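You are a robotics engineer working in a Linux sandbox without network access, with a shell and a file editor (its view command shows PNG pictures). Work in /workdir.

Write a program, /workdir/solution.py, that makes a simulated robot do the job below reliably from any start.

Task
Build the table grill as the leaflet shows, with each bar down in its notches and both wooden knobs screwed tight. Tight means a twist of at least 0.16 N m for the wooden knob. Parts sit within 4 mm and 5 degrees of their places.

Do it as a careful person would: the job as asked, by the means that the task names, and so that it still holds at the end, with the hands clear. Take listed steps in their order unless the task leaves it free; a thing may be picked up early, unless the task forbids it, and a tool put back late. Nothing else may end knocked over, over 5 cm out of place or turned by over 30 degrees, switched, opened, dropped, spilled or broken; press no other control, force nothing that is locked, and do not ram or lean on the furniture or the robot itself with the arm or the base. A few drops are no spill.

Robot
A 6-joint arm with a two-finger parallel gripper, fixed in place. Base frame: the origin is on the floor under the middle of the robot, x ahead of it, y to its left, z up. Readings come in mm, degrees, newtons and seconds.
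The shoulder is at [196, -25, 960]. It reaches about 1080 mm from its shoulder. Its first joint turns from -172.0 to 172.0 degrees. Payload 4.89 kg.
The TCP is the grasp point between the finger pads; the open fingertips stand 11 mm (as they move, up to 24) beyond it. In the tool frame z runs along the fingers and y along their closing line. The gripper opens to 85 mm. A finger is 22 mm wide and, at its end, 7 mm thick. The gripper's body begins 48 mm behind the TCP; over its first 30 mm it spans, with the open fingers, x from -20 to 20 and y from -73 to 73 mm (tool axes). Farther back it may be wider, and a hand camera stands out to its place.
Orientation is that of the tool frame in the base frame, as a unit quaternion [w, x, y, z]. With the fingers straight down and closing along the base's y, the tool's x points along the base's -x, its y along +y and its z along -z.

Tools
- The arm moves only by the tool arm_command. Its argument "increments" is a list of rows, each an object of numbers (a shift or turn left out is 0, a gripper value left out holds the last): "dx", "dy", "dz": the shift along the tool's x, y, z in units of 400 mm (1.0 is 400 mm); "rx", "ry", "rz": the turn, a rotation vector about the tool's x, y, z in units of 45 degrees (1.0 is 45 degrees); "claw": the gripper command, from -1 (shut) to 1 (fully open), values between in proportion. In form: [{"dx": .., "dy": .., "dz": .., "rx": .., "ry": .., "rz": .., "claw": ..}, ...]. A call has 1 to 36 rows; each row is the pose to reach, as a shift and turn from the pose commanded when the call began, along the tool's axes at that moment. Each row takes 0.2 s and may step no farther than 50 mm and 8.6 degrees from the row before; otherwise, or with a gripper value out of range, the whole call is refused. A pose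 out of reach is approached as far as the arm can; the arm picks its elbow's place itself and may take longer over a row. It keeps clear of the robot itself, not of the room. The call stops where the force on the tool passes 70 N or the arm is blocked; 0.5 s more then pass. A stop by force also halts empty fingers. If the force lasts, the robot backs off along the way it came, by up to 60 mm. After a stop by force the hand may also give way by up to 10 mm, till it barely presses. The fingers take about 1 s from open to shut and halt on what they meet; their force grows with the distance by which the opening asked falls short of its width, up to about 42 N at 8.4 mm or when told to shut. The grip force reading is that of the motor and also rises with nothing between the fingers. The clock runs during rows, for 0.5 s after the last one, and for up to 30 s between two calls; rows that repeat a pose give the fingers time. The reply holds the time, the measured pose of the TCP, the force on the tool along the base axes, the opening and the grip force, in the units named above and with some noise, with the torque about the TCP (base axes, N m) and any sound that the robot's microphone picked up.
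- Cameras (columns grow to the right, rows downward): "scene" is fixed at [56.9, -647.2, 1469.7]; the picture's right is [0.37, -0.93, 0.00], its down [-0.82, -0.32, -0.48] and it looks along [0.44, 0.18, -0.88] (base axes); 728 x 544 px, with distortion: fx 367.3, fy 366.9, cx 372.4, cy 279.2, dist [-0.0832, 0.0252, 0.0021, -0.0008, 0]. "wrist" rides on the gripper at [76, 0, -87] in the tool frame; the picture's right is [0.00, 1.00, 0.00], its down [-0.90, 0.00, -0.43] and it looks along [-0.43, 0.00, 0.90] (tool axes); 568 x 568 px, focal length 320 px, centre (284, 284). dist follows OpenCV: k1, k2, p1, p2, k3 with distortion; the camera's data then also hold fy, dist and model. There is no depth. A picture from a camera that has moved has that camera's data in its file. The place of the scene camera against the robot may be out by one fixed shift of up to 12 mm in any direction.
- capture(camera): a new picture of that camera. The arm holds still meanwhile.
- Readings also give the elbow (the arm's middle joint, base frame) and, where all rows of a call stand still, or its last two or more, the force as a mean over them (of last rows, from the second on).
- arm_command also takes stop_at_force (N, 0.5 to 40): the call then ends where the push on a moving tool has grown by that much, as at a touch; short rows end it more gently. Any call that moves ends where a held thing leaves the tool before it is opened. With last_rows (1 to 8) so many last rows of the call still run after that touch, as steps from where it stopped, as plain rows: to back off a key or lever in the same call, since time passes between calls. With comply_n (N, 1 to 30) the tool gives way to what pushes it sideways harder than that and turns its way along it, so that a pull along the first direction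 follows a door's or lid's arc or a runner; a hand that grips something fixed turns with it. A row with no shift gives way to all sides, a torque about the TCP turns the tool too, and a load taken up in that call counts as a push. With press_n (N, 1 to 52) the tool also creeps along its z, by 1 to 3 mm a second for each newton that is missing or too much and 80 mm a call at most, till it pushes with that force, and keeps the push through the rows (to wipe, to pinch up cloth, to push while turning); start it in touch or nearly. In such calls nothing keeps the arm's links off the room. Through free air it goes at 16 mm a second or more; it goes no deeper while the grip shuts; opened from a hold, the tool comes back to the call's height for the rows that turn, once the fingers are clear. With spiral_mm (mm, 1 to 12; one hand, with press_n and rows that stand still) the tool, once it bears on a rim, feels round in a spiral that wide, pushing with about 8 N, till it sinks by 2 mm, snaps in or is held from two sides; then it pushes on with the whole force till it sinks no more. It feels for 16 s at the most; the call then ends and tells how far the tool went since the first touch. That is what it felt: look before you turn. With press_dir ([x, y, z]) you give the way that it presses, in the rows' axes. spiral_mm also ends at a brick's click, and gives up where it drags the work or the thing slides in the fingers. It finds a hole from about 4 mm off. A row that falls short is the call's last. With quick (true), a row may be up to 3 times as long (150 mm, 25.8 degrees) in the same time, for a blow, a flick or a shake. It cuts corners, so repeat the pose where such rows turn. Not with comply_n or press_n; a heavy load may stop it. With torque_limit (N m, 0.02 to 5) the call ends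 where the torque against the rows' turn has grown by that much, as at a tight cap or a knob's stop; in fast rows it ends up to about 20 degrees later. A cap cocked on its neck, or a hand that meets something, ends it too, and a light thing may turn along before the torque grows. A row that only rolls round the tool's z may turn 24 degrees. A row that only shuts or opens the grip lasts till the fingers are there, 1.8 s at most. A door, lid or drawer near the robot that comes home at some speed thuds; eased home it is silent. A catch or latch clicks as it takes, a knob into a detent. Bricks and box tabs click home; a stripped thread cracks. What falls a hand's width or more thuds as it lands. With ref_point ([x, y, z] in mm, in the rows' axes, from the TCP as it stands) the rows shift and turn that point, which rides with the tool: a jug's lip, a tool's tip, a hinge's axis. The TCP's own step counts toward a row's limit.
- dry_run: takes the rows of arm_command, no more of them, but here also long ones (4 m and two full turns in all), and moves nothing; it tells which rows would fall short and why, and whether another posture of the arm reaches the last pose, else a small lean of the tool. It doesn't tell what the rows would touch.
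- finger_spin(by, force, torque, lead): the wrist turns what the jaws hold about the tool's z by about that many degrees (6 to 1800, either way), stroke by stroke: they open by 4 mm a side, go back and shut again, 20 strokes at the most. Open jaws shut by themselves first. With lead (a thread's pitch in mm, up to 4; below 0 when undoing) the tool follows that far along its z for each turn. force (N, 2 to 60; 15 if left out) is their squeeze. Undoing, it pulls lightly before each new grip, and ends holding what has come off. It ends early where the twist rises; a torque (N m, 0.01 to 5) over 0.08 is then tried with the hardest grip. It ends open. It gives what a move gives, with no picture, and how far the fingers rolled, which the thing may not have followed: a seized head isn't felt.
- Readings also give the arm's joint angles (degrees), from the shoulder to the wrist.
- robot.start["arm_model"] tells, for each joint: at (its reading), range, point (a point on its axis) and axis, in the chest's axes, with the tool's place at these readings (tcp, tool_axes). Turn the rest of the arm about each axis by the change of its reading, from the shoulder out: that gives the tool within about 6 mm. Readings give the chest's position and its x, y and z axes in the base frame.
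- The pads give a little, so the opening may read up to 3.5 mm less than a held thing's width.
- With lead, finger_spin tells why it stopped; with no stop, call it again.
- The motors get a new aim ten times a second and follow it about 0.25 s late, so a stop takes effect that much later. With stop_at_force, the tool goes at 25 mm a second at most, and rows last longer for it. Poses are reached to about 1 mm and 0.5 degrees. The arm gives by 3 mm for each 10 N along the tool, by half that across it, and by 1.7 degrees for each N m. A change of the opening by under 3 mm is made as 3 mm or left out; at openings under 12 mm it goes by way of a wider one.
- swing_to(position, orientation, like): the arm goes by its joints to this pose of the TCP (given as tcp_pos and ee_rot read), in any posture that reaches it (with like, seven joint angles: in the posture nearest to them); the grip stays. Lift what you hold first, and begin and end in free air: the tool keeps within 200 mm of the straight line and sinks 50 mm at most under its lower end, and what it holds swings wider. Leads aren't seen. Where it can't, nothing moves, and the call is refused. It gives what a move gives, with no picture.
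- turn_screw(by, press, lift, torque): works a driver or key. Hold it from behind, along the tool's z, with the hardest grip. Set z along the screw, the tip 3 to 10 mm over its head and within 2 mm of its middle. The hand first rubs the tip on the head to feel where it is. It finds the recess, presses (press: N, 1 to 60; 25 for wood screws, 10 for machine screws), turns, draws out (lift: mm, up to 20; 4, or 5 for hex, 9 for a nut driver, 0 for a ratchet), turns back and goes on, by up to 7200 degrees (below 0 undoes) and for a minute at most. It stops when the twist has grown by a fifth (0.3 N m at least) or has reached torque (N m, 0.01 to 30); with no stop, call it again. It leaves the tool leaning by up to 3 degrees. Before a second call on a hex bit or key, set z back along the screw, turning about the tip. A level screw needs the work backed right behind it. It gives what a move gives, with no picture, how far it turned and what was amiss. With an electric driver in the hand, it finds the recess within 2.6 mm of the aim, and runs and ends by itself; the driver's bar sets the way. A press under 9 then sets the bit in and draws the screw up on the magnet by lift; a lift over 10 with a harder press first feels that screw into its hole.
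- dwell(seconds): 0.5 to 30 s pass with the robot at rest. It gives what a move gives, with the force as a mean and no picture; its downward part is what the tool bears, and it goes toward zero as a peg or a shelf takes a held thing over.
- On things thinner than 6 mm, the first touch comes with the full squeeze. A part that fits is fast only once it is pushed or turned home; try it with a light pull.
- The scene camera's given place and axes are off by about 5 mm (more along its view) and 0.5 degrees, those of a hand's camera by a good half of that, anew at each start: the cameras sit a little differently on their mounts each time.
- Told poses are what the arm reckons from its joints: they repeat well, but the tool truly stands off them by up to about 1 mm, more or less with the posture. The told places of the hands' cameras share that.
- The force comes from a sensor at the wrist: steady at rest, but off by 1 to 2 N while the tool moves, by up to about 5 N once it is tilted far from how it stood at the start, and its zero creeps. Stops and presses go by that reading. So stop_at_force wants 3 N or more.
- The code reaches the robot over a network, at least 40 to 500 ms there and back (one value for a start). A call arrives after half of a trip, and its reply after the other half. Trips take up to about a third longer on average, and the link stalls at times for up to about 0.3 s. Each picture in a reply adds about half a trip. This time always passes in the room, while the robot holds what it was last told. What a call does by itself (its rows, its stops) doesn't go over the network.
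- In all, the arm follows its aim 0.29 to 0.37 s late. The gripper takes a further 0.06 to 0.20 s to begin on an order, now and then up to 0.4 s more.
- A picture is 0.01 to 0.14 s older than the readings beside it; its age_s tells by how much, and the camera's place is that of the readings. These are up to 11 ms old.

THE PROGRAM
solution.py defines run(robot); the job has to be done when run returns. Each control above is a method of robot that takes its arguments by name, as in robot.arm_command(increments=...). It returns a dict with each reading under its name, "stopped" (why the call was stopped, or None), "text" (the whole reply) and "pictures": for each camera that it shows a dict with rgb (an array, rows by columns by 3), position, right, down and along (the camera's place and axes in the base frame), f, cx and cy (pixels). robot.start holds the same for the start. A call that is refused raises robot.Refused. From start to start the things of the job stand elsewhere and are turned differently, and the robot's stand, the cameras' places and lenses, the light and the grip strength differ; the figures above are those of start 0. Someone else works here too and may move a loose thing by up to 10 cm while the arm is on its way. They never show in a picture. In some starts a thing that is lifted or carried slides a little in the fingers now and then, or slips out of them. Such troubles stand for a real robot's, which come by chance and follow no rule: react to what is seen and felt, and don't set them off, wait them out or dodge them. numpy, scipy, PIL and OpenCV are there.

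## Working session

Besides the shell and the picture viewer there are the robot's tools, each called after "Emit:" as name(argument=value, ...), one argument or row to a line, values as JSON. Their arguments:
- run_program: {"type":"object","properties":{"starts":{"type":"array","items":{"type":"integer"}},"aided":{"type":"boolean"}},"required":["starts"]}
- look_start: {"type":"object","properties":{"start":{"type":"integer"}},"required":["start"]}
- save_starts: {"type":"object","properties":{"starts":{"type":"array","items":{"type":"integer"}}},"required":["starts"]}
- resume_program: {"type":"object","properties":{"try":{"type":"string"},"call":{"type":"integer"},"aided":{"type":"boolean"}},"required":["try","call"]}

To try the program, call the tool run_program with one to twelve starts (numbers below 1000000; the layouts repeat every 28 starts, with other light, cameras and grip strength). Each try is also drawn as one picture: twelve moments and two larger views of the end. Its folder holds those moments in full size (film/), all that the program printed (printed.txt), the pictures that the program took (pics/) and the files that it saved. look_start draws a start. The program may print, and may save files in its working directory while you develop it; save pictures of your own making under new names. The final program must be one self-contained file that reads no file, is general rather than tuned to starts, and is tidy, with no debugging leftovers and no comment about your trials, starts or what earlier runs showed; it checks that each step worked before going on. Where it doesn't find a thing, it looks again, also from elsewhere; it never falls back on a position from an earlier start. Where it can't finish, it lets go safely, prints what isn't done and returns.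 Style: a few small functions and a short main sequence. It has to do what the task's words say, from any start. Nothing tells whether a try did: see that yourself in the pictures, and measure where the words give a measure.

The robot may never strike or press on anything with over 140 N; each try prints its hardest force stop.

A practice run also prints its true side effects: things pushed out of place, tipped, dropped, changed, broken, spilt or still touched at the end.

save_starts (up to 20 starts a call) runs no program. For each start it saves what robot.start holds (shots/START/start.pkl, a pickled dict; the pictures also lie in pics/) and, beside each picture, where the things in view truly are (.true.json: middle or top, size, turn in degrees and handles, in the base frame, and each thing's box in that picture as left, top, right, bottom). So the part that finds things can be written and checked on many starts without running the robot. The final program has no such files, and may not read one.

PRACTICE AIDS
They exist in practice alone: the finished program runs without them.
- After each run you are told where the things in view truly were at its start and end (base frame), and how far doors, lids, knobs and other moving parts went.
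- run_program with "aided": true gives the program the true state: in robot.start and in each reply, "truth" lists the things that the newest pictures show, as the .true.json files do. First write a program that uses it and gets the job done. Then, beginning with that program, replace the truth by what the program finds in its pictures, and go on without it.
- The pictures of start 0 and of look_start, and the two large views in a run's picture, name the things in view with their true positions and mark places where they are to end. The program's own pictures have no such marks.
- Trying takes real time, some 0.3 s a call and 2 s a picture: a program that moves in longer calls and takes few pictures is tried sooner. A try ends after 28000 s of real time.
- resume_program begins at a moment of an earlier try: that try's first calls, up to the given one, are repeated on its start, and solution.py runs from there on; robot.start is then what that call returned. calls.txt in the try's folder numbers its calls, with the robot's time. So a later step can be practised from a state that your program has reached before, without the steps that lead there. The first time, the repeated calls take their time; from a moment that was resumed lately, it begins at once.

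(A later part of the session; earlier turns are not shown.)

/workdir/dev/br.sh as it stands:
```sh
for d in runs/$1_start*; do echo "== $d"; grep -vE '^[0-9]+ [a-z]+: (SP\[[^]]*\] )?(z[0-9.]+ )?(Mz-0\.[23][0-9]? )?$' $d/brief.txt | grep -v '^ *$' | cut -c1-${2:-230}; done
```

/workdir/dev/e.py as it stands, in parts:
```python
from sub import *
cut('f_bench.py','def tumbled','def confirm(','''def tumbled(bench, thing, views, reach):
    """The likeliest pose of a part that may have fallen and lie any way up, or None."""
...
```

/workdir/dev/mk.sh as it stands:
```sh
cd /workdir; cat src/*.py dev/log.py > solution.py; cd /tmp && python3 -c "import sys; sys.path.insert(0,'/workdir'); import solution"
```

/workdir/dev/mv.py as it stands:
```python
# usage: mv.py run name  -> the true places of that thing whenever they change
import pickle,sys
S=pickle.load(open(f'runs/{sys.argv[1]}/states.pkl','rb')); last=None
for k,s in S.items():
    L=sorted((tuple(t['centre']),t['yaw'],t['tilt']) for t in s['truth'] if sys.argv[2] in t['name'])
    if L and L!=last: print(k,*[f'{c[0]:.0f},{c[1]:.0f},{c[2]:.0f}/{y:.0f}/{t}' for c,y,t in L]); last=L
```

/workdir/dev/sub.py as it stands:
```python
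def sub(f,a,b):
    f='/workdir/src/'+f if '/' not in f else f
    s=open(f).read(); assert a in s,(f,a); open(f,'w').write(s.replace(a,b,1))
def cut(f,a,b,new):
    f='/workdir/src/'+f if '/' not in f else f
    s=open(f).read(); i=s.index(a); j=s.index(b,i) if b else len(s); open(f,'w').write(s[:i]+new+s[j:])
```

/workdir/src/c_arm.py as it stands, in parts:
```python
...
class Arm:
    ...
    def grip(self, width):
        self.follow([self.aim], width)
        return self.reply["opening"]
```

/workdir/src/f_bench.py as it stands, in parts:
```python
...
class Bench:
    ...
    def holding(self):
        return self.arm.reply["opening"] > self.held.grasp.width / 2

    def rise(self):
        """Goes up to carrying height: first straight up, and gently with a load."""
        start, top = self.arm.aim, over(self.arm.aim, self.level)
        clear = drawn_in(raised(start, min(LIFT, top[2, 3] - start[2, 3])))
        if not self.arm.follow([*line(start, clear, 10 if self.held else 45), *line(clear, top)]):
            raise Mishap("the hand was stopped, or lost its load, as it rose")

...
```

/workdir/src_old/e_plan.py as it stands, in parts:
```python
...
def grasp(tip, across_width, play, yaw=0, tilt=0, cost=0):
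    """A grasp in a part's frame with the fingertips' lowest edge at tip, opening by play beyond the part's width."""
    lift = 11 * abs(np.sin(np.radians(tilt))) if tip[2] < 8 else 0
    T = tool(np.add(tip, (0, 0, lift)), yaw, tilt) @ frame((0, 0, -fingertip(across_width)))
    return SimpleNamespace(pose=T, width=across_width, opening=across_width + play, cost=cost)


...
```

Emit:
run_program(
  starts=[39,43,45,47,48,49],
  aided=true,
)

```text
start 39: the program ran to its end; ended at 1419 s after 460 calls; force stops 0; side effects: none; picture: runs/041_start39/film.png
truly, at the start (base frame, mm): grill firebox middle [829.0, 157.0, 793.0], turned -89.0 degrees; ash pan middle [698.0, 515.0, 759.0], turned -85.0 degrees; coal grate middle [915.0, 489.0, 760.0], turned 64.0 degrees; notched comb middle [652.0, 55.0, 781.0], turned -79.0 degrees; notched comb middle [689.0, 62.0, 781.0], turned -79.0 degrees; grill bar middle [919.0, -91.0, 791.0], turned -105.0 degrees; grill bar middle [909.0, -128.0, 791.0], turned -105.0 degrees; grill bar middle [898.0, -164.0, 791.0], turned -105.0 degrees; grill bar middle [888.0, -201.0, 791.0], turned -105.0 degrees; grill bar middle [878.0, -237.0, 791.0], turned -105.0 degrees; grill bar middle [868.0, -274.0, 791.0], turned -105.0 degrees; drip cup middle [736.0, -193.0, 765.0], turned 169.0 degrees; fat gutter middle [629.0, -209.0, 759.0], turned 93.0 degrees; wooden knob middle [855.0, -361.0, 766.0], turned -159.0 degrees; comb stand middle [671.0, 58.0, 758.0], turned -79.0 degrees
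truly, at the end (base frame, mm): grill firebox middle [829.0, 158.0, 793.0], turned -91.0 degrees; ash pan middle [853.0, 158.0, 791.0], turned -91.0 degrees; coal grate middle [854.0, 158.0, 813.0], turned 89.0 degrees; notched comb middle [904.0, 157.0, 839.0], turned 89.0 degrees; notched comb middle [803.0, 158.0, 834.0], turned 89.0 degrees; grill bar middle [855.0, 252.0, 853.0], turned -90.0 degrees; grill bar middle [854.0, 214.0, 853.0], turned -90.0 degrees; grill bar middle [853.0, 176.0, 853.0], turned -90.0 degrees; grill bar middle [853.0, 138.0, 853.0], turned -90.0 degrees; grill bar middle [852.0, 100.0, 853.0], turned -90.0 degrees; grill bar middle [851.0, 62.0, 853.0], turned -90.0 degrees; drip cup middle [757.0, 159.0, 793.0], turned 179.0 degrees; fat gutter middle [756.0, 160.0, 827.0], turned -91.0 degrees; wooden knob middle [857.0, 315.0, 839.0], turned -75.0 degrees; wooden knob middle [851.0, -1.0, 839.0], turned 92.0 degrees; comb stand middle [669.0, 58.0, 758.0], turned -80.0 degrees
Setback: the hand was stopped, or lost its load, on its way
Setback: the drip cup has moved
The grill is built.

start 43: the program ran to its end; ended at 1206 s after 402 calls; force stops 0; side effects: none; picture: runs/041_start43/film.png
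truly, at the start (base frame, mm): grill firebox middle [759.0, 44.0, 793.0], turned -90.0 degrees; ash pan middle [671.0, 370.0, 759.0], turned -76.0 degrees; coal grate middle [889.0, 375.0, 760.0], turned 76.0 degrees; notched comb middle [582.0, 104.0, 781.0], turned -81.0 degrees; notched comb middle [620.0, 111.0, 781.0], turned -81.0 degrees; grill bar middle [818.0, -191.0, 791.0], turned -94.0 degrees; grill bar middle [816.0, -228.0, 791.0], turned -94.0 degrees; grill bar middle [813.0, -266.0, 791.0], turned -94.0 degrees; grill bar middle [811.0, -304.0, 791.0], turned -94.0 degrees; grill bar middle [808.0, -342.0, 791.0], turned -94.0 degrees; grill bar middle [805.0, -380.0, 791.0], turned -94.0 degrees; drip cup middle [912.0, -45.0, 765.0], turned 116.0 degrees; fat gutter middle [669.0, -290.0, 759.0], turned -84.0 degrees; wooden knob middle [855.0, -458.0, 766.0], turned 141.0 degrees; wooden knob middle [588.0, -183.0, 766.0], turned 99.0 degrees
truly, at the end (base frame, mm): grill firebox middle [757.0, 43.0, 793.0], turned -88.0 degrees; ash pan middle [779.0, 45.0, 791.0], turned -88.0 degrees; coal grate middle [781.0, 44.0, 813.0], turned 91.0 degrees; notched comb middle [831.0, 45.0, 839.0], turned -89.0 degrees; notched comb middle [731.0, 42.0, 834.0], turned -88.0 degrees; grill bar middle [778.0, 139.0, 853.0], turned -89.0 degrees; grill bar middle [779.0, 101.0, 853.0], turned -89.0 degrees; grill bar middle [780.0, 63.0, 853.0], turned -89.0 degrees; grill bar middle [781.0, 25.0, 853.0], turned -89.0 degrees; grill bar middle [782.0, -13.0, 853.0], turned -89.0 degrees; grill bar middle [783.0, -51.0, 853.0], turned -89.0 degrees; drip cup middle [684.0, 41.0, 793.0], turned 123.0 degrees; fat gutter middle [683.0, 40.0, 827.0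], turned -88.0 degrees; wooden knob middle [785.0, -115.0, 839.0], turned -51.0 degrees; wooden knob middle [777.0, 201.0, 839.0], turned 142.0 degrees; comb stand middle [600.0, 107.0, 758.0], turned -81.0 degrees
The grill is built.

start 45: the program ran to its end; ended at 1137 s after 401 calls; force stops 0; side effects: none; picture: runs/041_start45/film.png
truly, at the start (base frame, mm): grill firebox middle [883.0, 119.0, 793.0], turned -96.0 degrees; ash pan middle [738.0, 426.0, 759.0], turned -81.0 degrees; coal grate middle [996.0, 457.0, 760.0], turned -72.0 degrees; notched comb middle [689.0, 87.0, 781.0], turned -92.0 degrees; notched comb middle [727.0, 86.0, 781.0], turned -92.0 degrees; grill bar middle [927.0, -121.0, 791.0], turned -85.0 degrees; grill bar middle [930.0, -159.0, 791.0], turned -85.0 degrees; grill bar middle [933.0, -197.0, 791.0], turned -85.0 degrees; grill bar middle [936.0, -235.0, 791.0], turned -85.0 degrees; grill bar middle [939.0, -273.0, 791.0], turned -85.0 degrees; grill bar middle [943.0, -311.0, 791.0], turned -85.0 degrees; drip cup middle [791.0, -148.0, 765.0], turned -78.0 degrees; fat gutter middle [667.0, -181.0, 759.0], turned 79.0 degrees; wooden knob middle [752.0, -239.0, 766.0], turned -160.0 degrees; wooden knob middle [739.0, -373.0, 766.0], turned 55.0 degrees; comb stand middle [708.0, 87.0, 758.0], turned -92.0 degrees
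truly, at the end (base frame, mm): grill firebox middle [880.0, 116.0, 793.0], turned -92.0 degrees; ash pan middle [905.0, 114.0, 791.0], turned -92.0 degrees; coal grate middle [905.0, 114.0, 813.0], turned -92.0 degrees; notched comb middle [954.0, 114.0, 839.0], turned 88.0 degrees; notched comb middle [855.0, 116.0, 834.0], turned 88.0 degrees; grill bar middle [908.0, 210.0, 853.0], turned -91.0 degrees; grill bar middle [907.0, 172.0, 853.0], turned -91.0 degrees; grill bar middle [905.0, 134.0, 853.0], turned -91.0 degrees; grill bar middle [904.0, 96.0, 853.0], turned -91.0 degrees; grill bar middle [902.0, 58.0, 853.0], turned -91.0 degrees; grill bar middle [900.0, 20.0, 853.0], turned 89.0 degrees; drip cup middle [807.0, 118.0, 793.0], turned -66.0 degrees; fat gutter middle [807.0, 118.0, 827.0], turned -92.0 degrees; wooden knob middle [911.0, 272.0, 839.0], turned 139.0 degrees; wooden knob middle [899.0, -43.0, 839.0], turned -137.0 degrees; comb stand middle [708.0, 87.0, 758.0], turned -92.0 degrees
The grill is built.

start 47: the program ran to its end; ended at 1340 s after 433 calls; force stops 0; side effects: none; picture: runs/041_start47/film.png
truly, at the start (base frame, mm): grill firebox middle [780.0, 109.0, 793.0], turned -87.0 degrees; ash pan middle [633.0, 548.0, 759.0], turned 86.0 degrees; coal grate middle [876.0, 435.0, 760.0], turned -153.0 degrees; notched comb middle [577.0, 107.0, 781.0], turned -84.0 degrees; notched comb middle [614.0, 112.0, 781.0], turned -84.0 degrees; grill bar middle [824.0, -130.0, 791.0], turned -88.0 degrees; grill bar middle [826.0, -168.0, 791.0], turned -88.0 degrees; grill bar middle [827.0, -206.0, 791.0], turned -88.0 degrees; grill bar middle [828.0, -244.0, 791.0], turned -88.0 degrees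; grill bar middle [829.0, -282.0, 791.0], turned -88.0 degrees; grill bar middle [831.0, -320.0, 791.0], turned -88.0 degrees; drip cup middle [670.0, -346.0, 765.0], turned -159.0 degrees; fat gutter middle [605.0, -283.0, 759.0], turned 86.0 degrees; wooden knob middle [596.0, -79.0, 766.0], turned -156.0 degrees; wooden knob middle [834.0, -446.0, 766.0], turned 132.0 degrees; comb stand middle [595.0, 109.0, 758.0], turned -84.0 degrees
truly, at the end (base frame, mm): grill firebox middle [776.0, 110.0, 793.0], turned -89.0 degrees; ash pan middle [801.0, 111.0, 791.0], turned 92.0 degrees; coal grate middle [798.0, 111.0, 813.0], turned 92.0 degrees; notched comb middle [850.0, 112.0, 839.0], turned -89.0 degrees; notched comb middle [750.0, 108.0, 834.0], turned -88.0 degrees; grill bar middle [798.0, 205.0, 853.0], turned -88.0 degrees; grill bar middle [798.0, 167.0, 853.0], turned -88.0 degrees; grill bar middle [800.0, 129.0, 853.0], turned -88.0 degrees; grill bar middle [800.0, 91.0, 853.0], turned -88.0 degrees; grill bar middle [801.0, 53.0, 853.0], turned -88.0 degrees; grill bar middle [802.0, 15.0, 853.0], turned -88.0 degrees; drip cup middle [704.0, 107.0, 793.0], turned -89.0 degrees; fat gutter middle [703.0, 108.0, 827.0], turned 92.0 degrees; wooden knob middle [796.0, 268.0, 839.0], turned 144.0 degrees; wooden knob middle [804.0, -48.0, 839.0], turned -88.0 degrees; comb stand middle [596.0, 109.0, 758.0], turned -83.0 degrees
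Setback: the hand was stopped, or lost its load, as it rose
Setback: the hand was stopped, or lost its load, as it rose
The grill is built.

start 48: the program ran to its end; ended at 1210 s after 405 calls; force stops 0; side effects: none; picture: runs/041_start48/film.png
truly, at the start (base frame, mm): grill firebox middle [741.0, 56.0, 793.0], turned -87.0 degrees; ash pan middle [587.0, 360.0, 759.0], turned 81.0 degrees; coal grate middle [809.0, 381.0, 760.0], turned -61.0 degrees; notched comb middle [537.0, -7.0, 781.0], turned -79.0 degrees; notched comb middle [574.0, 0.0, 781.0], turned -79.0 degrees; grill bar middle [791.0, -176.0, 791.0], turned -83.0 degrees; grill bar middle [796.0, -213.0, 791.0], turned -83.0 degrees; grill bar middle [800.0, -251.0, 791.0], turned -83.0 degrees; grill bar middle [805.0, -289.0, 791.0], turned -83.0 degrees; grill bar middle [810.0, -326.0, 791.0], turned -83.0 degrees; grill bar middle [815.0, -364.0, 791.0], turned -83.0 degrees; drip cup middle [614.0, -188.0, 765.0], turned -165.0 degrees; fat gutter middle [630.0, -344.0, 759.0], turned -70.0 degrees; wooden knob middle [699.0, -503.0, 766.0], turned 90.0 degrees; wooden knob middle [553.0, -174.0, 766.0], turned 109.0 degrees; comb stand middle [556.0, -3.0, 758.0], turned -79.0 degrees
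truly, at the end (base frame, mm): grill firebox middle [738.0, 55.0, 793.0], turned -89.0 degrees; ash pan middle [763.0, 56.0, 791.0], turned 91.0 degrees; coal grate middle [764.0, 56.0, 813.0], turned -89.0 degrees; notched comb middle [813.0, 55.0, 839.0], turned -89.0 degrees; notched comb middle [713.0, 54.0, 834.0], turned -89.0 degrees; grill bar middle [761.0, 149.0, 853.0], turned -89.0 degrees; grill bar middle [761.0, 111.0, 853.0], turned -89.0 degrees; grill bar middle [762.0, 73.0, 853.0], turned -89.0 degrees; grill bar middle [763.0, 35.0, 853.0], turned -89.0 degrees; grill bar middle [764.0, -3.0, 853.0], turned -89.0 degrees; grill bar middle [764.0, -41.0, 853.0], turned -89.0 degrees; drip cup middle [665.0, 53.0, 793.0], turned -116.0 degrees; fat gutter middle [666.0, 52.0, 827.0], turned -89.0 degrees; wooden knob middle [766.0, -103.0, 839.0], turned -157.0 degrees; wooden knob middle [760.0, 213.0, 839.0], turned 126.0 degrees; comb stand middle [557.0, -3.0, 758.0], turned -79.0 degrees
The grill is built.

start 49: the program ran to its end; ended at 1184 s after 384 calls; force stops 0; side effects: none; picture: runs/041_start49/film.png
truly, at the start (base frame, mm): grill firebox middle [728.0, 243.0, 793.0], turned -91.0 degrees; ash pan middle [620.0, 626.0, 759.0], turned 72.0 degrees; coal grate middle [883.0, 573.0, 760.0], turned -58.0 degrees; notched comb middle [543.0, 308.0, 781.0], turned -95.0 degrees; notched comb middle [581.0, 304.0, 781.0], turned -95.0 degrees; grill bar middle [833.0, -65.0, 791.0], turned -111.0 degrees; grill bar middle [819.0, -101.0, 791.0], turned -111.0 degrees; grill bar middle [806.0, -136.0, 791.0], turned -111.0 degrees; grill bar middle [792.0, -172.0, 791.0], turned -111.0 degrees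; grill bar middle [778.0, -207.0, 791.0], turned -111.0 degrees; grill bar middle [765.0, -243.0, 791.0], turned -111.0 degrees; drip cup middle [860.0, 33.0, 765.0], turned -88.0 degrees; fat gutter middle [535.0, -127.0, 759.0], turned -92.0 degrees; wooden knob middle [597.0, -111.0, 766.0], turned -23.0 degrees; wooden knob middle [629.0, -202.0, 766.0], turned -51.0 degrees; comb stand middle [562.0, 306.0, 758.0], turned -95.0 degrees
truly, at the end (base frame, mm): grill firebox middle [728.0, 243.0, 793.0], turned -91.0 degrees; ash pan middle [752.0, 242.0, 791.0], turned 88.0 degrees; coal grate middle [753.0, 242.0, 813.0], turned -91.0 degrees; notched comb middle [802.0, 241.0, 839.0], turned -91.0 degrees; notched comb middle [702.0, 244.0, 834.0], turned -91.0 degrees; grill bar middle [755.0, 337.0, 853.0], turned -92.0 degrees; grill bar middle [752.0, 299.0, 853.0], turned -92.0 degrees; grill bar middle [752.0, 261.0, 853.0], turned -92.0 degrees; grill bar middle [751.0, 223.0, 853.0], turned -92.0 degrees; grill bar middle [750.0, 185.0, 853.0], turned -92.0 degrees; grill bar middle [749.0, 148.0, 853.0], turned -92.0 degrees; drip cup middle [655.0, 244.0, 793.0], turned -97.0 degrees; fat gutter middle [654.0, 245.0, 827.0], turned 89.0 degrees; wooden knob middle [755.0, 400.0, 839.0], turned -47.0 degrees; wooden knob middle [749.0, 84.0, 839.0], turned -66.0 degrees; comb stand middle [559.0, 306.0, 758.0], turned -95.0 degrees
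The grill is built.
```

```bash
cd /workdir; sh dev/br.sh 041 200 | grep -v 'bar: z3[0-9.]* HOP *$'; cat runs/041_start47/printed.txt | head -30; ls runs/041_start47
```

```text
== runs/041_start39
SURVEY 
28 knob: DETOUR SETDOWN z15.7 
42 knob: TUM[0.6,-0.9,-0.5],tilt90/90 z77.0 Mz-0.29 
80 knob: DETOUR SETDOWN z16.3 
95 knob: TUM[0.6,-1.2,-1.3],tilt90/90 T(-4,-1,2;2) SLID37/61(0,0,1,0,-2,0) z73.5 Mz-0.28 V59/65(3,6,-4,1,0,4) 
136 pan: [146 heard: thud] [146 in row 6: the held thing left the too 757,353,946] !!146 the hand was stopped, or lost its load, on its way 
146 pan: TUM[0.5,-1.1,-0.2],tilt0/1 TUM[0.4,-1.1,-0.5],tilt0/1 SLID80/89(0,0,-5,0,1,0) z32.4 
175 grate: T(3,-1,1;-0) z53.7 
194 cup: !!200 the drip cup has moved 
200 cup: TUM[0.9,-0.8,-1.9],tilt0/2 TUM[0.9,-0.4,-1.7],tilt0/2 z28.1 
249 comb: T(0,0,5;-0) SP[-1.0,-0.3,-0.6] SITS75/73 z64.8 
391 bar: T(-2,0,3;-0) z102.2 
END 460 t1419 cpu198
== runs/041_start43
SURVEY 
62 knob: DETOUR SETDOWN z16.3 
76 knob: TUM[1.5,0.4,0.1],tilt90/90 H72/77(3,0,0,0,4,0) z73.6 Mz-0.29 
191 comb: T(1,1,5;-0) SP[1.3,1.4,-0.2] SITS83/80 z62.9 
END 402 t1206 cpu147
== runs/041_start45
SURVEY 
28 knob: DRAG z73.0 Mz-0.28 
72 knob: T(1,2,2;-0) SLID47/73(0,0,-1,0,0,0) z73.5 Mz-0.28 
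126 grate: T(2,3,1;-1) z52.8 
145 cup: H72/76(0,0,-2,0,-1,0) z28.0 
186 comb: T(1,1,5;-0) SP[0.4,1.1,-3.2] SITS82/76 z63.0 
209 comb: SLID71/78(0,0,-1,0,-1,0) z65.6 
241 bar: T(0,2,6;-3) z102.2 
301 bar: SLID76/83(0,0,0,0,-1,0) z102.2 
361 bar: SLID78/85(1,0,-2,0,-1,0) z102.2 
380 bar: T(1,2,2;-0) z101.9 
END 401 t1137 cpu110
== runs/041_start47
SURVEY 
62 knob: DETOUR SETDOWN z15.2 
76 knob: TUM[0.5,-0.2,-0.6],tilt90/91 z73.9 Mz-0.3 
133 grate: T(1,1,4;-0) SLID71/80(0,0,0,0,0,0) z52.7 
152 cup: [161 heard: thud] [161 in row 8: the held thing left the too 670,-346,946] !!161 the hand was stopped, or lost its load, as it rose 
161 cup: SETDOWN z-6.0 TUM[0.9,-0.7,-1.5],tilt0/1 z28.1 
230 comb: [239 in row 8: the held thing left the too 574,107,946] !!239 the hand was stopped, or lost its load, as it rose 
239 comb: TUM[-0.1,-1.1,-0.7],tilt0/1 z64.1 
413 bar: T(2,0,5;-0) H51/57(0,0,1,0,-1,0) z101.8 
END 433 t1340 cpu183
== runs/041_start48
SURVEY 
28 knob: DETOUR SETDOWN z15.7 
42 knob: TUM[-1.7,0.5,-0.6],tilt90/90 SLID82/89(-2,0,-5,0,-4,0) SP[1.6,-1.1,-8.4] z75.5 Mz-0.29 
81 knob: T(2,2,1;-0) z75.0 Mz-0.21 
115 pan: SLID82/89(0,0,-4,0,0,0) z32.5 
134 grate: T(1,2,2;-0) z52.6 
172 gutter: T(2,-1,1;-0) SP[-1.5,0.4,-7.8] z67.4 
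END 405 t1210 cpu148
== runs/041_start49
SURVEY 
61 knob: z73.9 Mz-0.04 
94 pan: T(-1,1,4;-0) SLID72/87(0,0,-1,0,0,0) z32.4 
151 gutter: SLID75/84(0,0,1,0,-2,0) SP[0.6,1.8,-5.3] z64.8 
225 bar: T(-1,1,4;2) H81/87(0,0,-2,0,-3,0) z102.3 
255 bar: T(-1,0,4;-0) SLID57/77(0,0,2,0,-1,0) z102.2 
315 bar: T(-1,1,3;-0) SLID69/81(0,0,1,0,-1,0) z101.7 
364 bar: H76/81(0,0,-2,0,0,0) z102.3 
END 384 t1184 cpu115
Setback: the hand was stopped, or lost its load, as it rose
Setback: the hand was stopped, or lost its load, as it rose
The grill is built.
brief.txt
calls.txt
film
film.png
log.txt
pics
printed.txt
solution.py
states.pkl
```

```bash
cd /workdir && grep -B5 -A2 'Mz -0.04 w 3' runs/041_start49/log.txt | grep -B5 -A2 torque=0.25 | cut -c1-170 | head -30; grep -h 'arm_co torque' runs/0[34]*_start*/log.txt | awk '{for(i=1;i<=NF;i++) if($i=="Mz") m=$(i+1); for(i=1;i<=NF;i++) if($i=="row") r=$(i+1); print m, r}' | sort | uniq -c; grep -n 'finger_spin' runs/041_start49/calls.txt | head; python3 dev/mv.py 041_start49 firebox;  python3 dev/mv.py 041_start43 firebox; python3 dev/mv.py 041_start39 firebox
```

```text
 83  362     arm_co [747.1  84.  871. ] F [-0.6  2.5  0. ] Mz 0.01 w 31.7 
 84  428     finger by=1080 torque=0.25 [748.8  84.1 867.2] F [-0.8  0.1 -1.7] Mz 0.03 w 47.5 
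 85  493     finger by=1080 torque=0.25 [749.2  84.  865.9] F [-0.5 -0.1 -0.9] Mz 0.0 w 47.5 
 86  529     finger by=1080 torque=0.25 [749.   83.9 865.5] F [-0.1  0.8 -1.5] Mz 0.01 w 47.5 t the wrist rose to the torqu
 87  530     arm_co [749.   83.9 865.6] F [-0.2  0.7 -1.1] Mz 0.01 w 32.0 
 88  532     arm_co torque=0.25 [749.   83.9 865.6] F [-0.1  0.6 -1.5] Mz -0.04 w 31.7 row 4: the torque grew by the
 89  534     arm_co [749.   83.9 865.6] F [-0.3  0.5 -1.6] Mz 0.01 w 50.4 
 91  536 inspect knob
      1 -0.04 4:
      1 -0.18 3:
      1 -0.21 3:
      3 -0.22 3:
      1 -0.23 3:
      1 -0.24 3:
      1 -0.25 3:
      2 -0.26 3:
      2 -0.27 3:
      1 -0.28 2:
      3 -0.28 3:
      7 -0.29 3:
      5 -0.3 3:
      1 -0.31 2:
      1 -0.31 3:
      1 -0.32 3:
      1 -0.34 3:
51:51 199.7 s finger_spin
52:52 265.4 s finger_spin
53:53 301.0 s finger_spin
84:84 428.5 s finger_spin
85:85 492.9 s finger_spin
86:86 528.6 s finger_spin
2 728,243,793/-91/0
2 759,44,793/-90/0
45 758,44,793/-90/0
59 758,43,793/-90/0
96 758,44,793/-90/0
131 756,42,793/-88/0
207 757,43,793/-88/0
2 829,157,793/-89/0
63 828,157,793/-89/0
77 829,157,793/-90/0
265 829,158,793/-91/0
```

```bash
cd /workdir && python3 - <<'E'
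import sys; sys.path.insert(0,'dev')
from sub import *
sub('f_bench.py','''        return self.arm.reply["opening"] > self.held.grasp.width / 2
''','''        """Whether the part is still in the jaws. After a stop they first get time to shut."""
        opening = self.arm.grip(0) if self.arm.reply["stopped"] else self.arm.reply["opening"]
        return opening > self.held.grasp.width / 2
''')
E
grep -n 'holding()' src/*.py
```

```text
src/g_hands.py:61:    if not bench.holding():
src/g_hands.py:101:        if arm.pose[2, 3] > min(T[2, 3], (bench.box.pose @ seat @ thing.grasp.pose)[2, 3] + 1) + 3 and bench.holding():
src/g_hands.py:116:        if not arm.move(T) or not bench.holding():
src/g_hands.py:120:        if see_firebox(bench, [view]) and lower(bench, seat) and bench.holding():
src/g_hands.py:123:    if not bench.holding():
src/g_hands.py:142:    if thing and not bench.holding():
```

```bash
cd /workdir && python3 - <<'E'
import sys; sys.path.insert(0,'dev')
from sub import *
cut('f_bench.py','''        """Whether the part is still in the jaws.''','''    def rise''','''        reply = self.arm.reply
        return "left the tool" not in str(reply["stopped"]) and reply["opening"] > self.held.grasp.width / 2

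''')
E
sh dev/mk.sh
```

```text
(no output)
```

Emit:
run_program(
  starts=[51,52,53,55,42,30],
  aided=true,
)

```text
start 51: the program ran to its end; ended at 1215 s after 405 calls; force stops 0; side effects: none; picture: runs/042_start51/film.png
truly, at the start (base frame, mm): grill firebox middle [891.0, 160.0, 793.0], turned -86.0 degrees; ash pan middle [710.0, 498.0, 759.0], turned -88.0 degrees; coal grate middle [926.0, 523.0, 760.0], turned -21.0 degrees; notched comb middle [646.0, 178.0, 781.0], turned -84.0 degrees; notched comb middle [684.0, 183.0, 781.0], turned -84.0 degrees; grill bar middle [878.0, -105.0, 791.0], turned -89.0 degrees; grill bar middle [878.0, -143.0, 791.0], turned -89.0 degrees; grill bar middle [878.0, -181.0, 791.0], turned -89.0 degrees; grill bar middle [879.0, -219.0, 791.0], turned -89.0 degrees; grill bar middle [879.0, -257.0, 791.0], turned -89.0 degrees; grill bar middle [879.0, -295.0, 791.0], turned -89.0 degrees; drip cup middle [687.0, -290.0, 765.0], turned 167.0 degrees; fat gutter middle [749.0, -294.0, 759.0], turned -89.0 degrees; wooden knob middle [662.0, -130.0, 766.0], turned 119.0 degrees; wooden knob middle [716.0, -53.0, 766.0], turned -176.0 degrees
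truly, at the end (base frame, mm): grill firebox middle [883.0, 158.0, 793.0], turned -86.0 degrees; ash pan middle [908.0, 160.0, 791.0], turned -86.0 degrees; coal grate middle [907.0, 159.0, 813.0], turned -86.0 degrees; notched comb middle [957.0, 163.0, 839.0], turned -86.0 degrees; notched comb middle [857.0, 157.0, 834.0], turned -86.0 degrees; grill bar middle [900.0, 255.0, 853.0], turned -86.0 degrees; grill bar middle [903.0, 217.0, 853.0], turned -86.0 degrees; grill bar middle [906.0, 179.0, 853.0], turned -86.0 degrees; grill bar middle [909.0, 141.0, 853.0], turned -86.0 degrees; grill bar middle [911.0, 103.0, 853.0], turned -86.0 degrees; grill bar middle [913.0, 65.0, 853.0], turned -86.0 degrees; drip cup middle [811.0, 152.0, 793.0], turned -160.0 degrees; fat gutter middle [810.0, 153.0, 827.0], turned -86.0 degrees; wooden knob middle [918.0, 2.0, 839.0], turned -124.0 degrees; wooden knob middle [897.0, 317.0, 839.0], turned 153.0 degrees; comb stand middle [665.0, 180.0, 758.0], turned -84.0 degrees
Setback: the gutter has moved
The grill is built.

start 52: the program ran to its end; ended at 157 s after 69 calls; force stops 0; side effects: none; picture: runs/042_start52/film.png
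truly, at the start (base frame, mm): grill firebox middle [895.0, 153.0, 793.0], turned -93.0 degrees; ash pan middle [753.0, 531.0, 759.0], turned -115.0 degrees; coal grate middle [988.0, 511.0, 760.0], turned -110.0 degrees; notched comb middle [712.0, 252.0, 781.0], turned -95.0 degrees; notched comb middle [750.0, 248.0, 781.0], turned -95.0 degrees; grill bar middle [900.0, -92.0, 791.0], turned -80.0 degrees; grill bar middle [907.0, -130.0, 791.0], turned -80.0 degrees; grill bar middle [913.0, -167.0, 791.0], turned -80.0 degrees; grill bar middle [920.0, -204.0, 791.0], turned -80.0 degrees; grill bar middle [927.0, -242.0, 791.0], turned -80.0 degrees; grill bar middle [934.0, -279.0, 791.0], turned -80.0 degrees; drip cup middle [762.0, -77.0, 765.0], turned -98.0 degrees; fat gutter middle [693.0, -106.0, 759.0], turned -88.0 degrees; wooden knob middle [754.0, -268.0, 766.0], turned 25.0 degrees; wooden knob middle [738.0, -331.0, 766.0], turned 84.0 degrees; comb stand middle [731.0, 250.0, 758.0], turned -95.0 degrees
truly, at the end (base frame, mm): grill firebox middle [886.0, 151.0, 793.0], turned -88.0 degrees; ash pan middle [753.0, 531.0, 759.0], turned -115.0 degrees; coal grate middle [988.0, 511.0, 760.0], turned -110.0 degrees; notched comb middle [712.0, 252.0, 781.0], turned -95.0 degrees; notched comb middle [750.0, 248.0, 781.0], turned -95.0 degrees; grill bar middle [900.0, -92.0, 791.0], turned -80.0 degrees; grill bar middle [907.0, -130.0, 791.0], turned -80.0 degrees; grill bar middle [913.0, -167.0, 791.0], turned -80.0 degrees; grill bar middle [920.0, -204.0, 791.0], turned -80.0 degrees; grill bar middle [927.0, -242.0, 791.0], turned -80.0 degrees; grill bar middle [934.0, -279.0, 791.0], turned -80.0 degrees; drip cup middle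 [762.0, -77.0, 765.0], turned -98.0 degrees; fat gutter middle [693.0, -106.0, 759.0], turned -88.0 degrees; wooden knob middle [906.0, 309.0, 846.0], turned 137.0 degrees; wooden knob middle [738.0, -331.0, 766.0], turned 84.0 degrees; comb stand middle [731.0, 250.0, 758.0], turned -95.0 degrees
Setback: the knob is out of reach
Setback: the knob is out of reach
Setback: the knob is out of reach
Setback: the knob is out of reach
Setback: the knob is out of reach
Setback: the knob is out of reach
Setback: the knob is out of reach
Not built in: knob, knob, ash pan, coal grate, drip cup, gutter, comb, comb, bar, bar, bar, bar, bar, bar

start 53: the program ran to its end; ended at 1313 s after 412 calls; force stops 0; side effects: none; picture: runs/042_start53/film.png
truly, at the start (base frame, mm): grill firebox middle [762.0, 212.0, 793.0], turned -87.0 degrees; ash pan middle [627.0, 527.0, 759.0], turned 111.0 degrees; coal grate middle [822.0, 542.0, 760.0], turned -94.0 degrees; notched comb middle [539.0, 245.0, 781.0], turned -80.0 degrees; notched comb middle [577.0, 251.0, 781.0], turned -80.0 degrees; grill bar middle [854.0, -61.0, 791.0], turned -96.0 degrees; grill bar middle [850.0, -99.0, 791.0], turned -96.0 degrees; grill bar middle [846.0, -137.0, 791.0], turned -96.0 degrees; grill bar middle [843.0, -175.0, 791.0], turned -96.0 degrees; grill bar middle [839.0, -212.0, 791.0], turned -96.0 degrees; grill bar middle [835.0, -250.0, 791.0], turned -96.0 degrees; drip cup middle [611.0, 35.0, 765.0], turned 175.0 degrees; fat gutter middle [598.0, -124.0, 759.0], turned -108.0 degrees; wooden knob middle [662.0, -292.0, 766.0], turned 21.0 degrees; wooden knob middle [551.0, 45.0, 766.0], turned 66.0 degrees; comb stand middle [558.0, 248.0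, 758.0], turned -80.0 degrees
truly, at the end (base frame, mm): grill firebox middle [763.0, 213.0, 793.0], turned -87.0 degrees; ash pan middle [787.0, 214.0, 791.0], turned 93.0 degrees; coal grate middle [787.0, 214.0, 813.0], turned -87.0 degrees; notched comb middle [838.0, 217.0, 839.0], turned -87.0 degrees; notched comb middle [738.0, 211.0, 834.0], turned -87.0 degrees; grill bar middle [781.0, 309.0, 853.0], turned -87.0 degrees; grill bar middle [784.0, 271.0, 853.0], turned -87.0 degrees; grill bar middle [786.0, 233.0, 853.0], turned -87.0 degrees; grill bar middle [789.0, 195.0, 853.0], turned -87.0 degrees; grill bar middle [790.0, 157.0, 853.0], turned -87.0 degrees; grill bar middle [793.0, 119.0, 853.0], turned -87.0 degrees; drip cup middle [691.0, 208.0, 793.0], turned -166.0 degrees; fat gutter middle [691.0, 209.0, 827.0], turned 93.0 degrees; wooden knob middle [797.0, 56.0, 839.0], turned 67.0 degrees; wooden knob middle [778.0, 372.0, 839.0], turned -69.0 degrees; comb stand middle [558.0, 248.0, 758.0], turned -80.0 degrees
Setback: the hand was stopped, or lost its load, as it rose
Setback: the gutter has moved
The grill is built.

start 55: the program ran to its end; ended at 1208 s after 403 calls; force stops 0; side effects: none; picture: runs/042_start55/film.png
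truly, at the start (base frame, mm): grill firebox middle [805.0, 154.0, 793.0], turned -105.0 degrees; ash pan middle [644.0, 502.0, 759.0], turned -112.0 degrees; coal grate middle [872.0, 532.0, 760.0], turned -90.0 degrees; notched comb middle [593.0, 92.0, 781.0], turned -95.0 degrees; notched comb middle [631.0, 88.0, 781.0], turned -95.0 degrees; grill bar middle [803.0, -113.0, 791.0], turned -87.0 degrees; grill bar middle [805.0, -151.0, 791.0], turned -87.0 degrees; grill bar middle [807.0, -189.0, 791.0], turned -87.0 degrees; grill bar middle [809.0, -227.0, 791.0], turned -87.0 degrees; grill bar middle [811.0, -265.0, 791.0], turned -87.0 degrees; grill bar middle [813.0, -303.0, 791.0], turned -87.0 degrees; drip cup middle [667.0, -334.0, 765.0], turned 38.0 degrees; fat gutter middle [585.0, -216.0, 759.0], turned -87.0 degrees; wooden knob middle [820.0, -372.0, 766.0], turned -168.0 degrees; wooden knob middle [667.0, -215.0, 766.0], turned 74.0 degrees; comb stand middle [612.0, 90.0, 758.0], turned -95.0 degrees
truly, at the end (base frame, mm): grill firebox middle [805.0, 154.0, 793.0], turned -105.0 degrees; ash pan middle [828.0, 149.0, 791.0], turned -104.0 degrees; coal grate middle [829.0, 148.0, 813.0], turned -105.0 degrees; notched comb middle [877.0, 135.0, 839.0], turned -105.0 degrees; notched comb middle [780.0, 160.0, 834.0], turned -105.0 degrees; grill bar middle [853.0, 239.0, 853.0], turned -105.0 degrees; grill bar middle [843.0, 203.0, 853.0], turned -105.0 degrees; grill bar middle [834.0, 166.0, 853.0], turned -105.0 degrees; grill bar middle [824.0, 129.0, 853.0], turned -105.0 degrees; grill bar middle [814.0, 93.0, 853.0], turned -105.0 degrees; grill bar middle [804.0, 56.0, 853.0], turned -105.0 degrees; drip cup middle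 [735.0, 173.0, 793.0], turned 36.0 degrees; fat gutter middle [735.0, 173.0, 827.0], turned 75.0 degrees; wooden knob middle [789.0, -5.0, 839.0], turned 90.0 degrees; wooden knob middle [869.0, 301.0, 839.0], turned -173.0 degrees; comb stand middle [612.0, 90.0, 758.0], turned -95.0 degrees
The grill is built.

start 42: the program ran to its end; ended at 1260 s after 421 calls; force stops 0; side effects: none; picture: runs/042_start42/film.png
truly, at the start (base frame, mm): grill firebox middle [887.0, 190.0, 793.0], turned -80.0 degrees; ash pan middle [732.0, 504.0, 759.0], turned -77.0 degrees; coal grate middle [974.0, 528.0, 760.0], turned -14.0 degrees; notched comb middle [660.0, 186.0, 781.0], turned -104.0 degrees; notched comb middle [696.0, 176.0, 781.0], turned -104.0 degrees; grill bar middle [869.0, -99.0, 791.0], turned -90.0 degrees; grill bar middle [870.0, -137.0, 791.0], turned -90.0 degrees; grill bar middle [870.0, -175.0, 791.0], turned -90.0 degrees; grill bar middle [870.0, -213.0, 791.0], turned -90.0 degrees; grill bar middle [870.0, -251.0, 791.0], turned -90.0 degrees; grill bar middle [870.0, -289.0, 791.0], turned -90.0 degrees; drip cup middle [701.0, -34.0, 765.0], turned -123.0 degrees; fat gutter middle [636.0, -230.0, 759.0], turned -99.0 degrees; wooden knob middle [705.0, -182.0, 766.0], turned 69.0 degrees; wooden knob middle [711.0, -288.0, 766.0], turned 166.0 degrees; comb stand middle [678.0, 181.0, 758.0], turned -104.0 degrees
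truly, at the end (base frame, mm): grill firebox middle [879.0, 188.0, 793.0], turned -80.0 degrees; ash pan middle [903.0, 192.0, 791.0], turned -80.0 degrees; coal grate middle [903.0, 193.0, 813.0], turned -80.0 degrees; notched comb middle [953.0, 201.0, 839.0], turned 100.0 degrees; notched comb middle [853.0, 184.0, 834.0], turned 100.0 degrees; grill bar middle [886.0, 286.0, 853.0], turned -81.0 degrees; grill bar middle [892.0, 248.0, 853.0], turned -81.0 degrees; grill bar middle [898.0, 211.0, 853.0], turned -81.0 degrees; grill bar middle [906.0, 174.0, 853.0], turned -81.0 degrees; grill bar middle [912.0, 136.0, 853.0], turned -81.0 degrees; grill bar middle [918.0, 99.0, 853.0], turned -81.0 degrees; drip cup middle [807.0, 176.0, 793.0], turned -99.0 degrees; fat gutter middle [806.0, 176.0, 827.0], turned -80.0 degrees; wooden knob middle [876.0, 348.0, 839.0], turned 151.0 degrees; wooden knob middle [929.0, 36.0, 839.0], turned 144.0 degrees; comb stand middle [678.0, 181.0, 758.0], turned -104.0 degrees
Setback: the knob has moved
The grill is built.

start 30: the program ran to its end; ended at 1288 s after 382 calls; force stops 0; side effects: none; picture: runs/042_start30/film.png
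truly, at the start (base frame, mm): grill firebox middle [881.0, 50.0, 793.0], turned -90.0 degrees; ash pan middle [773.0, 366.0, 759.0], turned 90.0 degrees; coal grate middle [995.0, 420.0, 760.0], turned -14.0 degrees; notched comb middle [685.0, 45.0, 781.0], turned -94.0 degrees; notched comb middle [723.0, 43.0, 781.0], turned -94.0 degrees; grill bar middle [931.0, -174.0, 791.0], turned -94.0 degrees; grill bar middle [928.0, -212.0, 791.0], turned -94.0 degrees; grill bar middle [926.0, -250.0, 791.0], turned -94.0 degrees; grill bar middle [924.0, -288.0, 791.0], turned -94.0 degrees; grill bar middle [921.0, -326.0, 791.0], turned -94.0 degrees; grill bar middle [919.0, -364.0, 791.0], turned -94.0 degrees; drip cup middle [762.0, -178.0, 765.0], turned 147.0 degrees; fat gutter middle [669.0, -231.0, 759.0], turned -87.0 degrees; wooden knob middle [780.0, -328.0, 766.0], turned 27.0 degrees; wooden knob middle [804.0, -458.0, 766.0], turned -60.0 degrees
truly, at the end (base frame, mm): grill firebox middle [880.0, 50.0, 793.0], turned -90.0 degrees; ash pan middle [905.0, 50.0, 791.0], turned 90.0 degrees; coal grate middle [904.0, 49.0, 813.0], turned 91.0 degrees; notched comb middle [954.0, 50.0, 839.0], turned -90.0 degrees; notched comb middle [855.0, 51.0, 834.0], turned -90.0 degrees; grill bar middle [904.0, 145.0, 853.0], turned -91.0 degrees; grill bar middle [904.0, 107.0, 853.0], turned -91.0 degrees; grill bar middle [904.0, 69.0, 853.0], turned -91.0 degrees; grill bar middle [904.0, 31.0, 853.0], turned -91.0 degrees; grill bar middle [904.0, -7.0, 853.0], turned -91.0 degrees; grill bar middle [903.0, -45.0, 853.0], turned 89.0 degrees; drip cup middle [808.0, 50.0, 793.0], turned 176.0 degrees; fat gutter middle [806.0, 50.0, 827.0],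 turned -90.0 degrees; wooden knob middle [905.0, 208.0, 839.0], turned 143.0 degrees; wooden knob middle [904.0, -108.0, 839.0], turned -98.0 degrees; comb stand middle [704.0, 44.0, 758.0], turned -94.0 degrees
The grill is built.
```

```bash
cd /workdir; sh dev/br.sh 042 200 | grep -v 'bar: z3[0-9.]* HOP *$'
```

```text
== runs/042_start30
SURVEY 
173 comb: T(-2,0,7;-0) SP[1.2,1.3,-0.1] SITS83/81 T(-2,0,7;-1) H65/69(0,0,2,0,1,0) SP[0.7,1.2,-0.1] SITS84/79 z64.4 
222 bar:  DETOUR COST100 z101.8 
361 bar: T(2,0,3;-2) SLID52/74(1,0,-3,0,5,0) z102.0 
END 382 t1288 cpu135
== runs/042_start42
SURVEY 
28 knob: DRAG z73.6 Mz-0.3 
73 knob: !!80 the knob has moved 
80 knob: TUM[1.1,-0.1,-1.],tilt90/88 z72.2 Mz-0.29 
137 grate: DETOUR SETDOWN z-0.5 
151 grate: TUM[0.2,-0.2,-1.5],tilt0/1 z53.0 
232 comb: SLID69/76(1,0,-3,0,-1,0) z65.8 
END 421 t1260 cpu138
== runs/042_start51
SURVEY 
28 knob: DRAG SLID75/82(1,0,-4,0,-3,0) z73.2 Mz-0.27 
74 knob: T(1,1,3;-0) z73.6 Mz-0.28 
126 grate: T(1,1,3;-0) z52.9 
145 cup: z27.9 V84/88(0,-1,1,-1,-1,5) 
168 gutter: !!174 the gutter has moved 
174 gutter: TUM[0.6,1.6,-1.2],tilt0/2 T(3,0,0;1) H76/81(0,0,0,0,-3,0) z68.0 
216 comb: T(3,0,2;0) SLID52/61(0,0,-1,0,-1,0) z62.8 
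246 bar: T(0,1,5;3) SLID67/79(0,0,-1,0,-3,0) z101.6 [261 out of reach, approached as far as the arm can: row 4 (row 4] 
336 bar: T(0,1,4;-0) SLID76/82(0,0,-1,0,0,0) z102.2 
END 405 t1215 cpu137
== runs/042_start52
SURVEY 
28 knob: DRAG H84/88(-1,0,-2,0,-2,0) z74.6 !!56 the knob is out of reach 
56 knob: !!58 the knob is out of reach 
58 knob: !!60 the knob is out of reach 
60 knob: !!62 the knob is out of reach 
62 knob: !!64 the knob is out of reach 
64 knob: !!66 the knob is out of reach 
66 knob: !!68 the knob is out of reach 
END 69 t157 cpu37
== runs/042_start53
SURVEY 
140 cup: T(2,-1,3;-0) z27.9 
159 gutter: [168 in row 6: the held thing left the too 601,-123,876] !!168 the hand was stopped, or lost its load, as it rose 
168 gutter: TUM[-1.4,0.4,-2.6],tilt0/1 !!179 the gutter has moved 
179 gutter: TUM[-2.,0.1,-1.8],tilt0/1 z67.9 
283 bar: T(2,-1,2;-0) z101.3 
343 bar: T(3,0,2;0) z102.1 
392 bar: T(2,0,2;-0) z102.1 
END 412 t1312 cpu172
== runs/042_start55
SURVEY 
28 knob: z74.3 Mz-0.19 
62 knob: DETOUR SETDOWN z15.9 
76 knob: TUM[-0.3,1.6,-0.5],tilt90/90 z72.1 Mz-0.17 V0/0(0,0,0,0,0,0) 
117 pan: T(3,2,1;-0) z32.2 
155 cup: H69/74(0,0,-3,0,-1,0) z27.9 
214 comb: T(-2,1,2;-0) z64.1 
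244 bar: T(1,1,5;2) SLID68/74(0,0,-2,0,-3,0) z101.3 
END 403 t1208 cpu147
```

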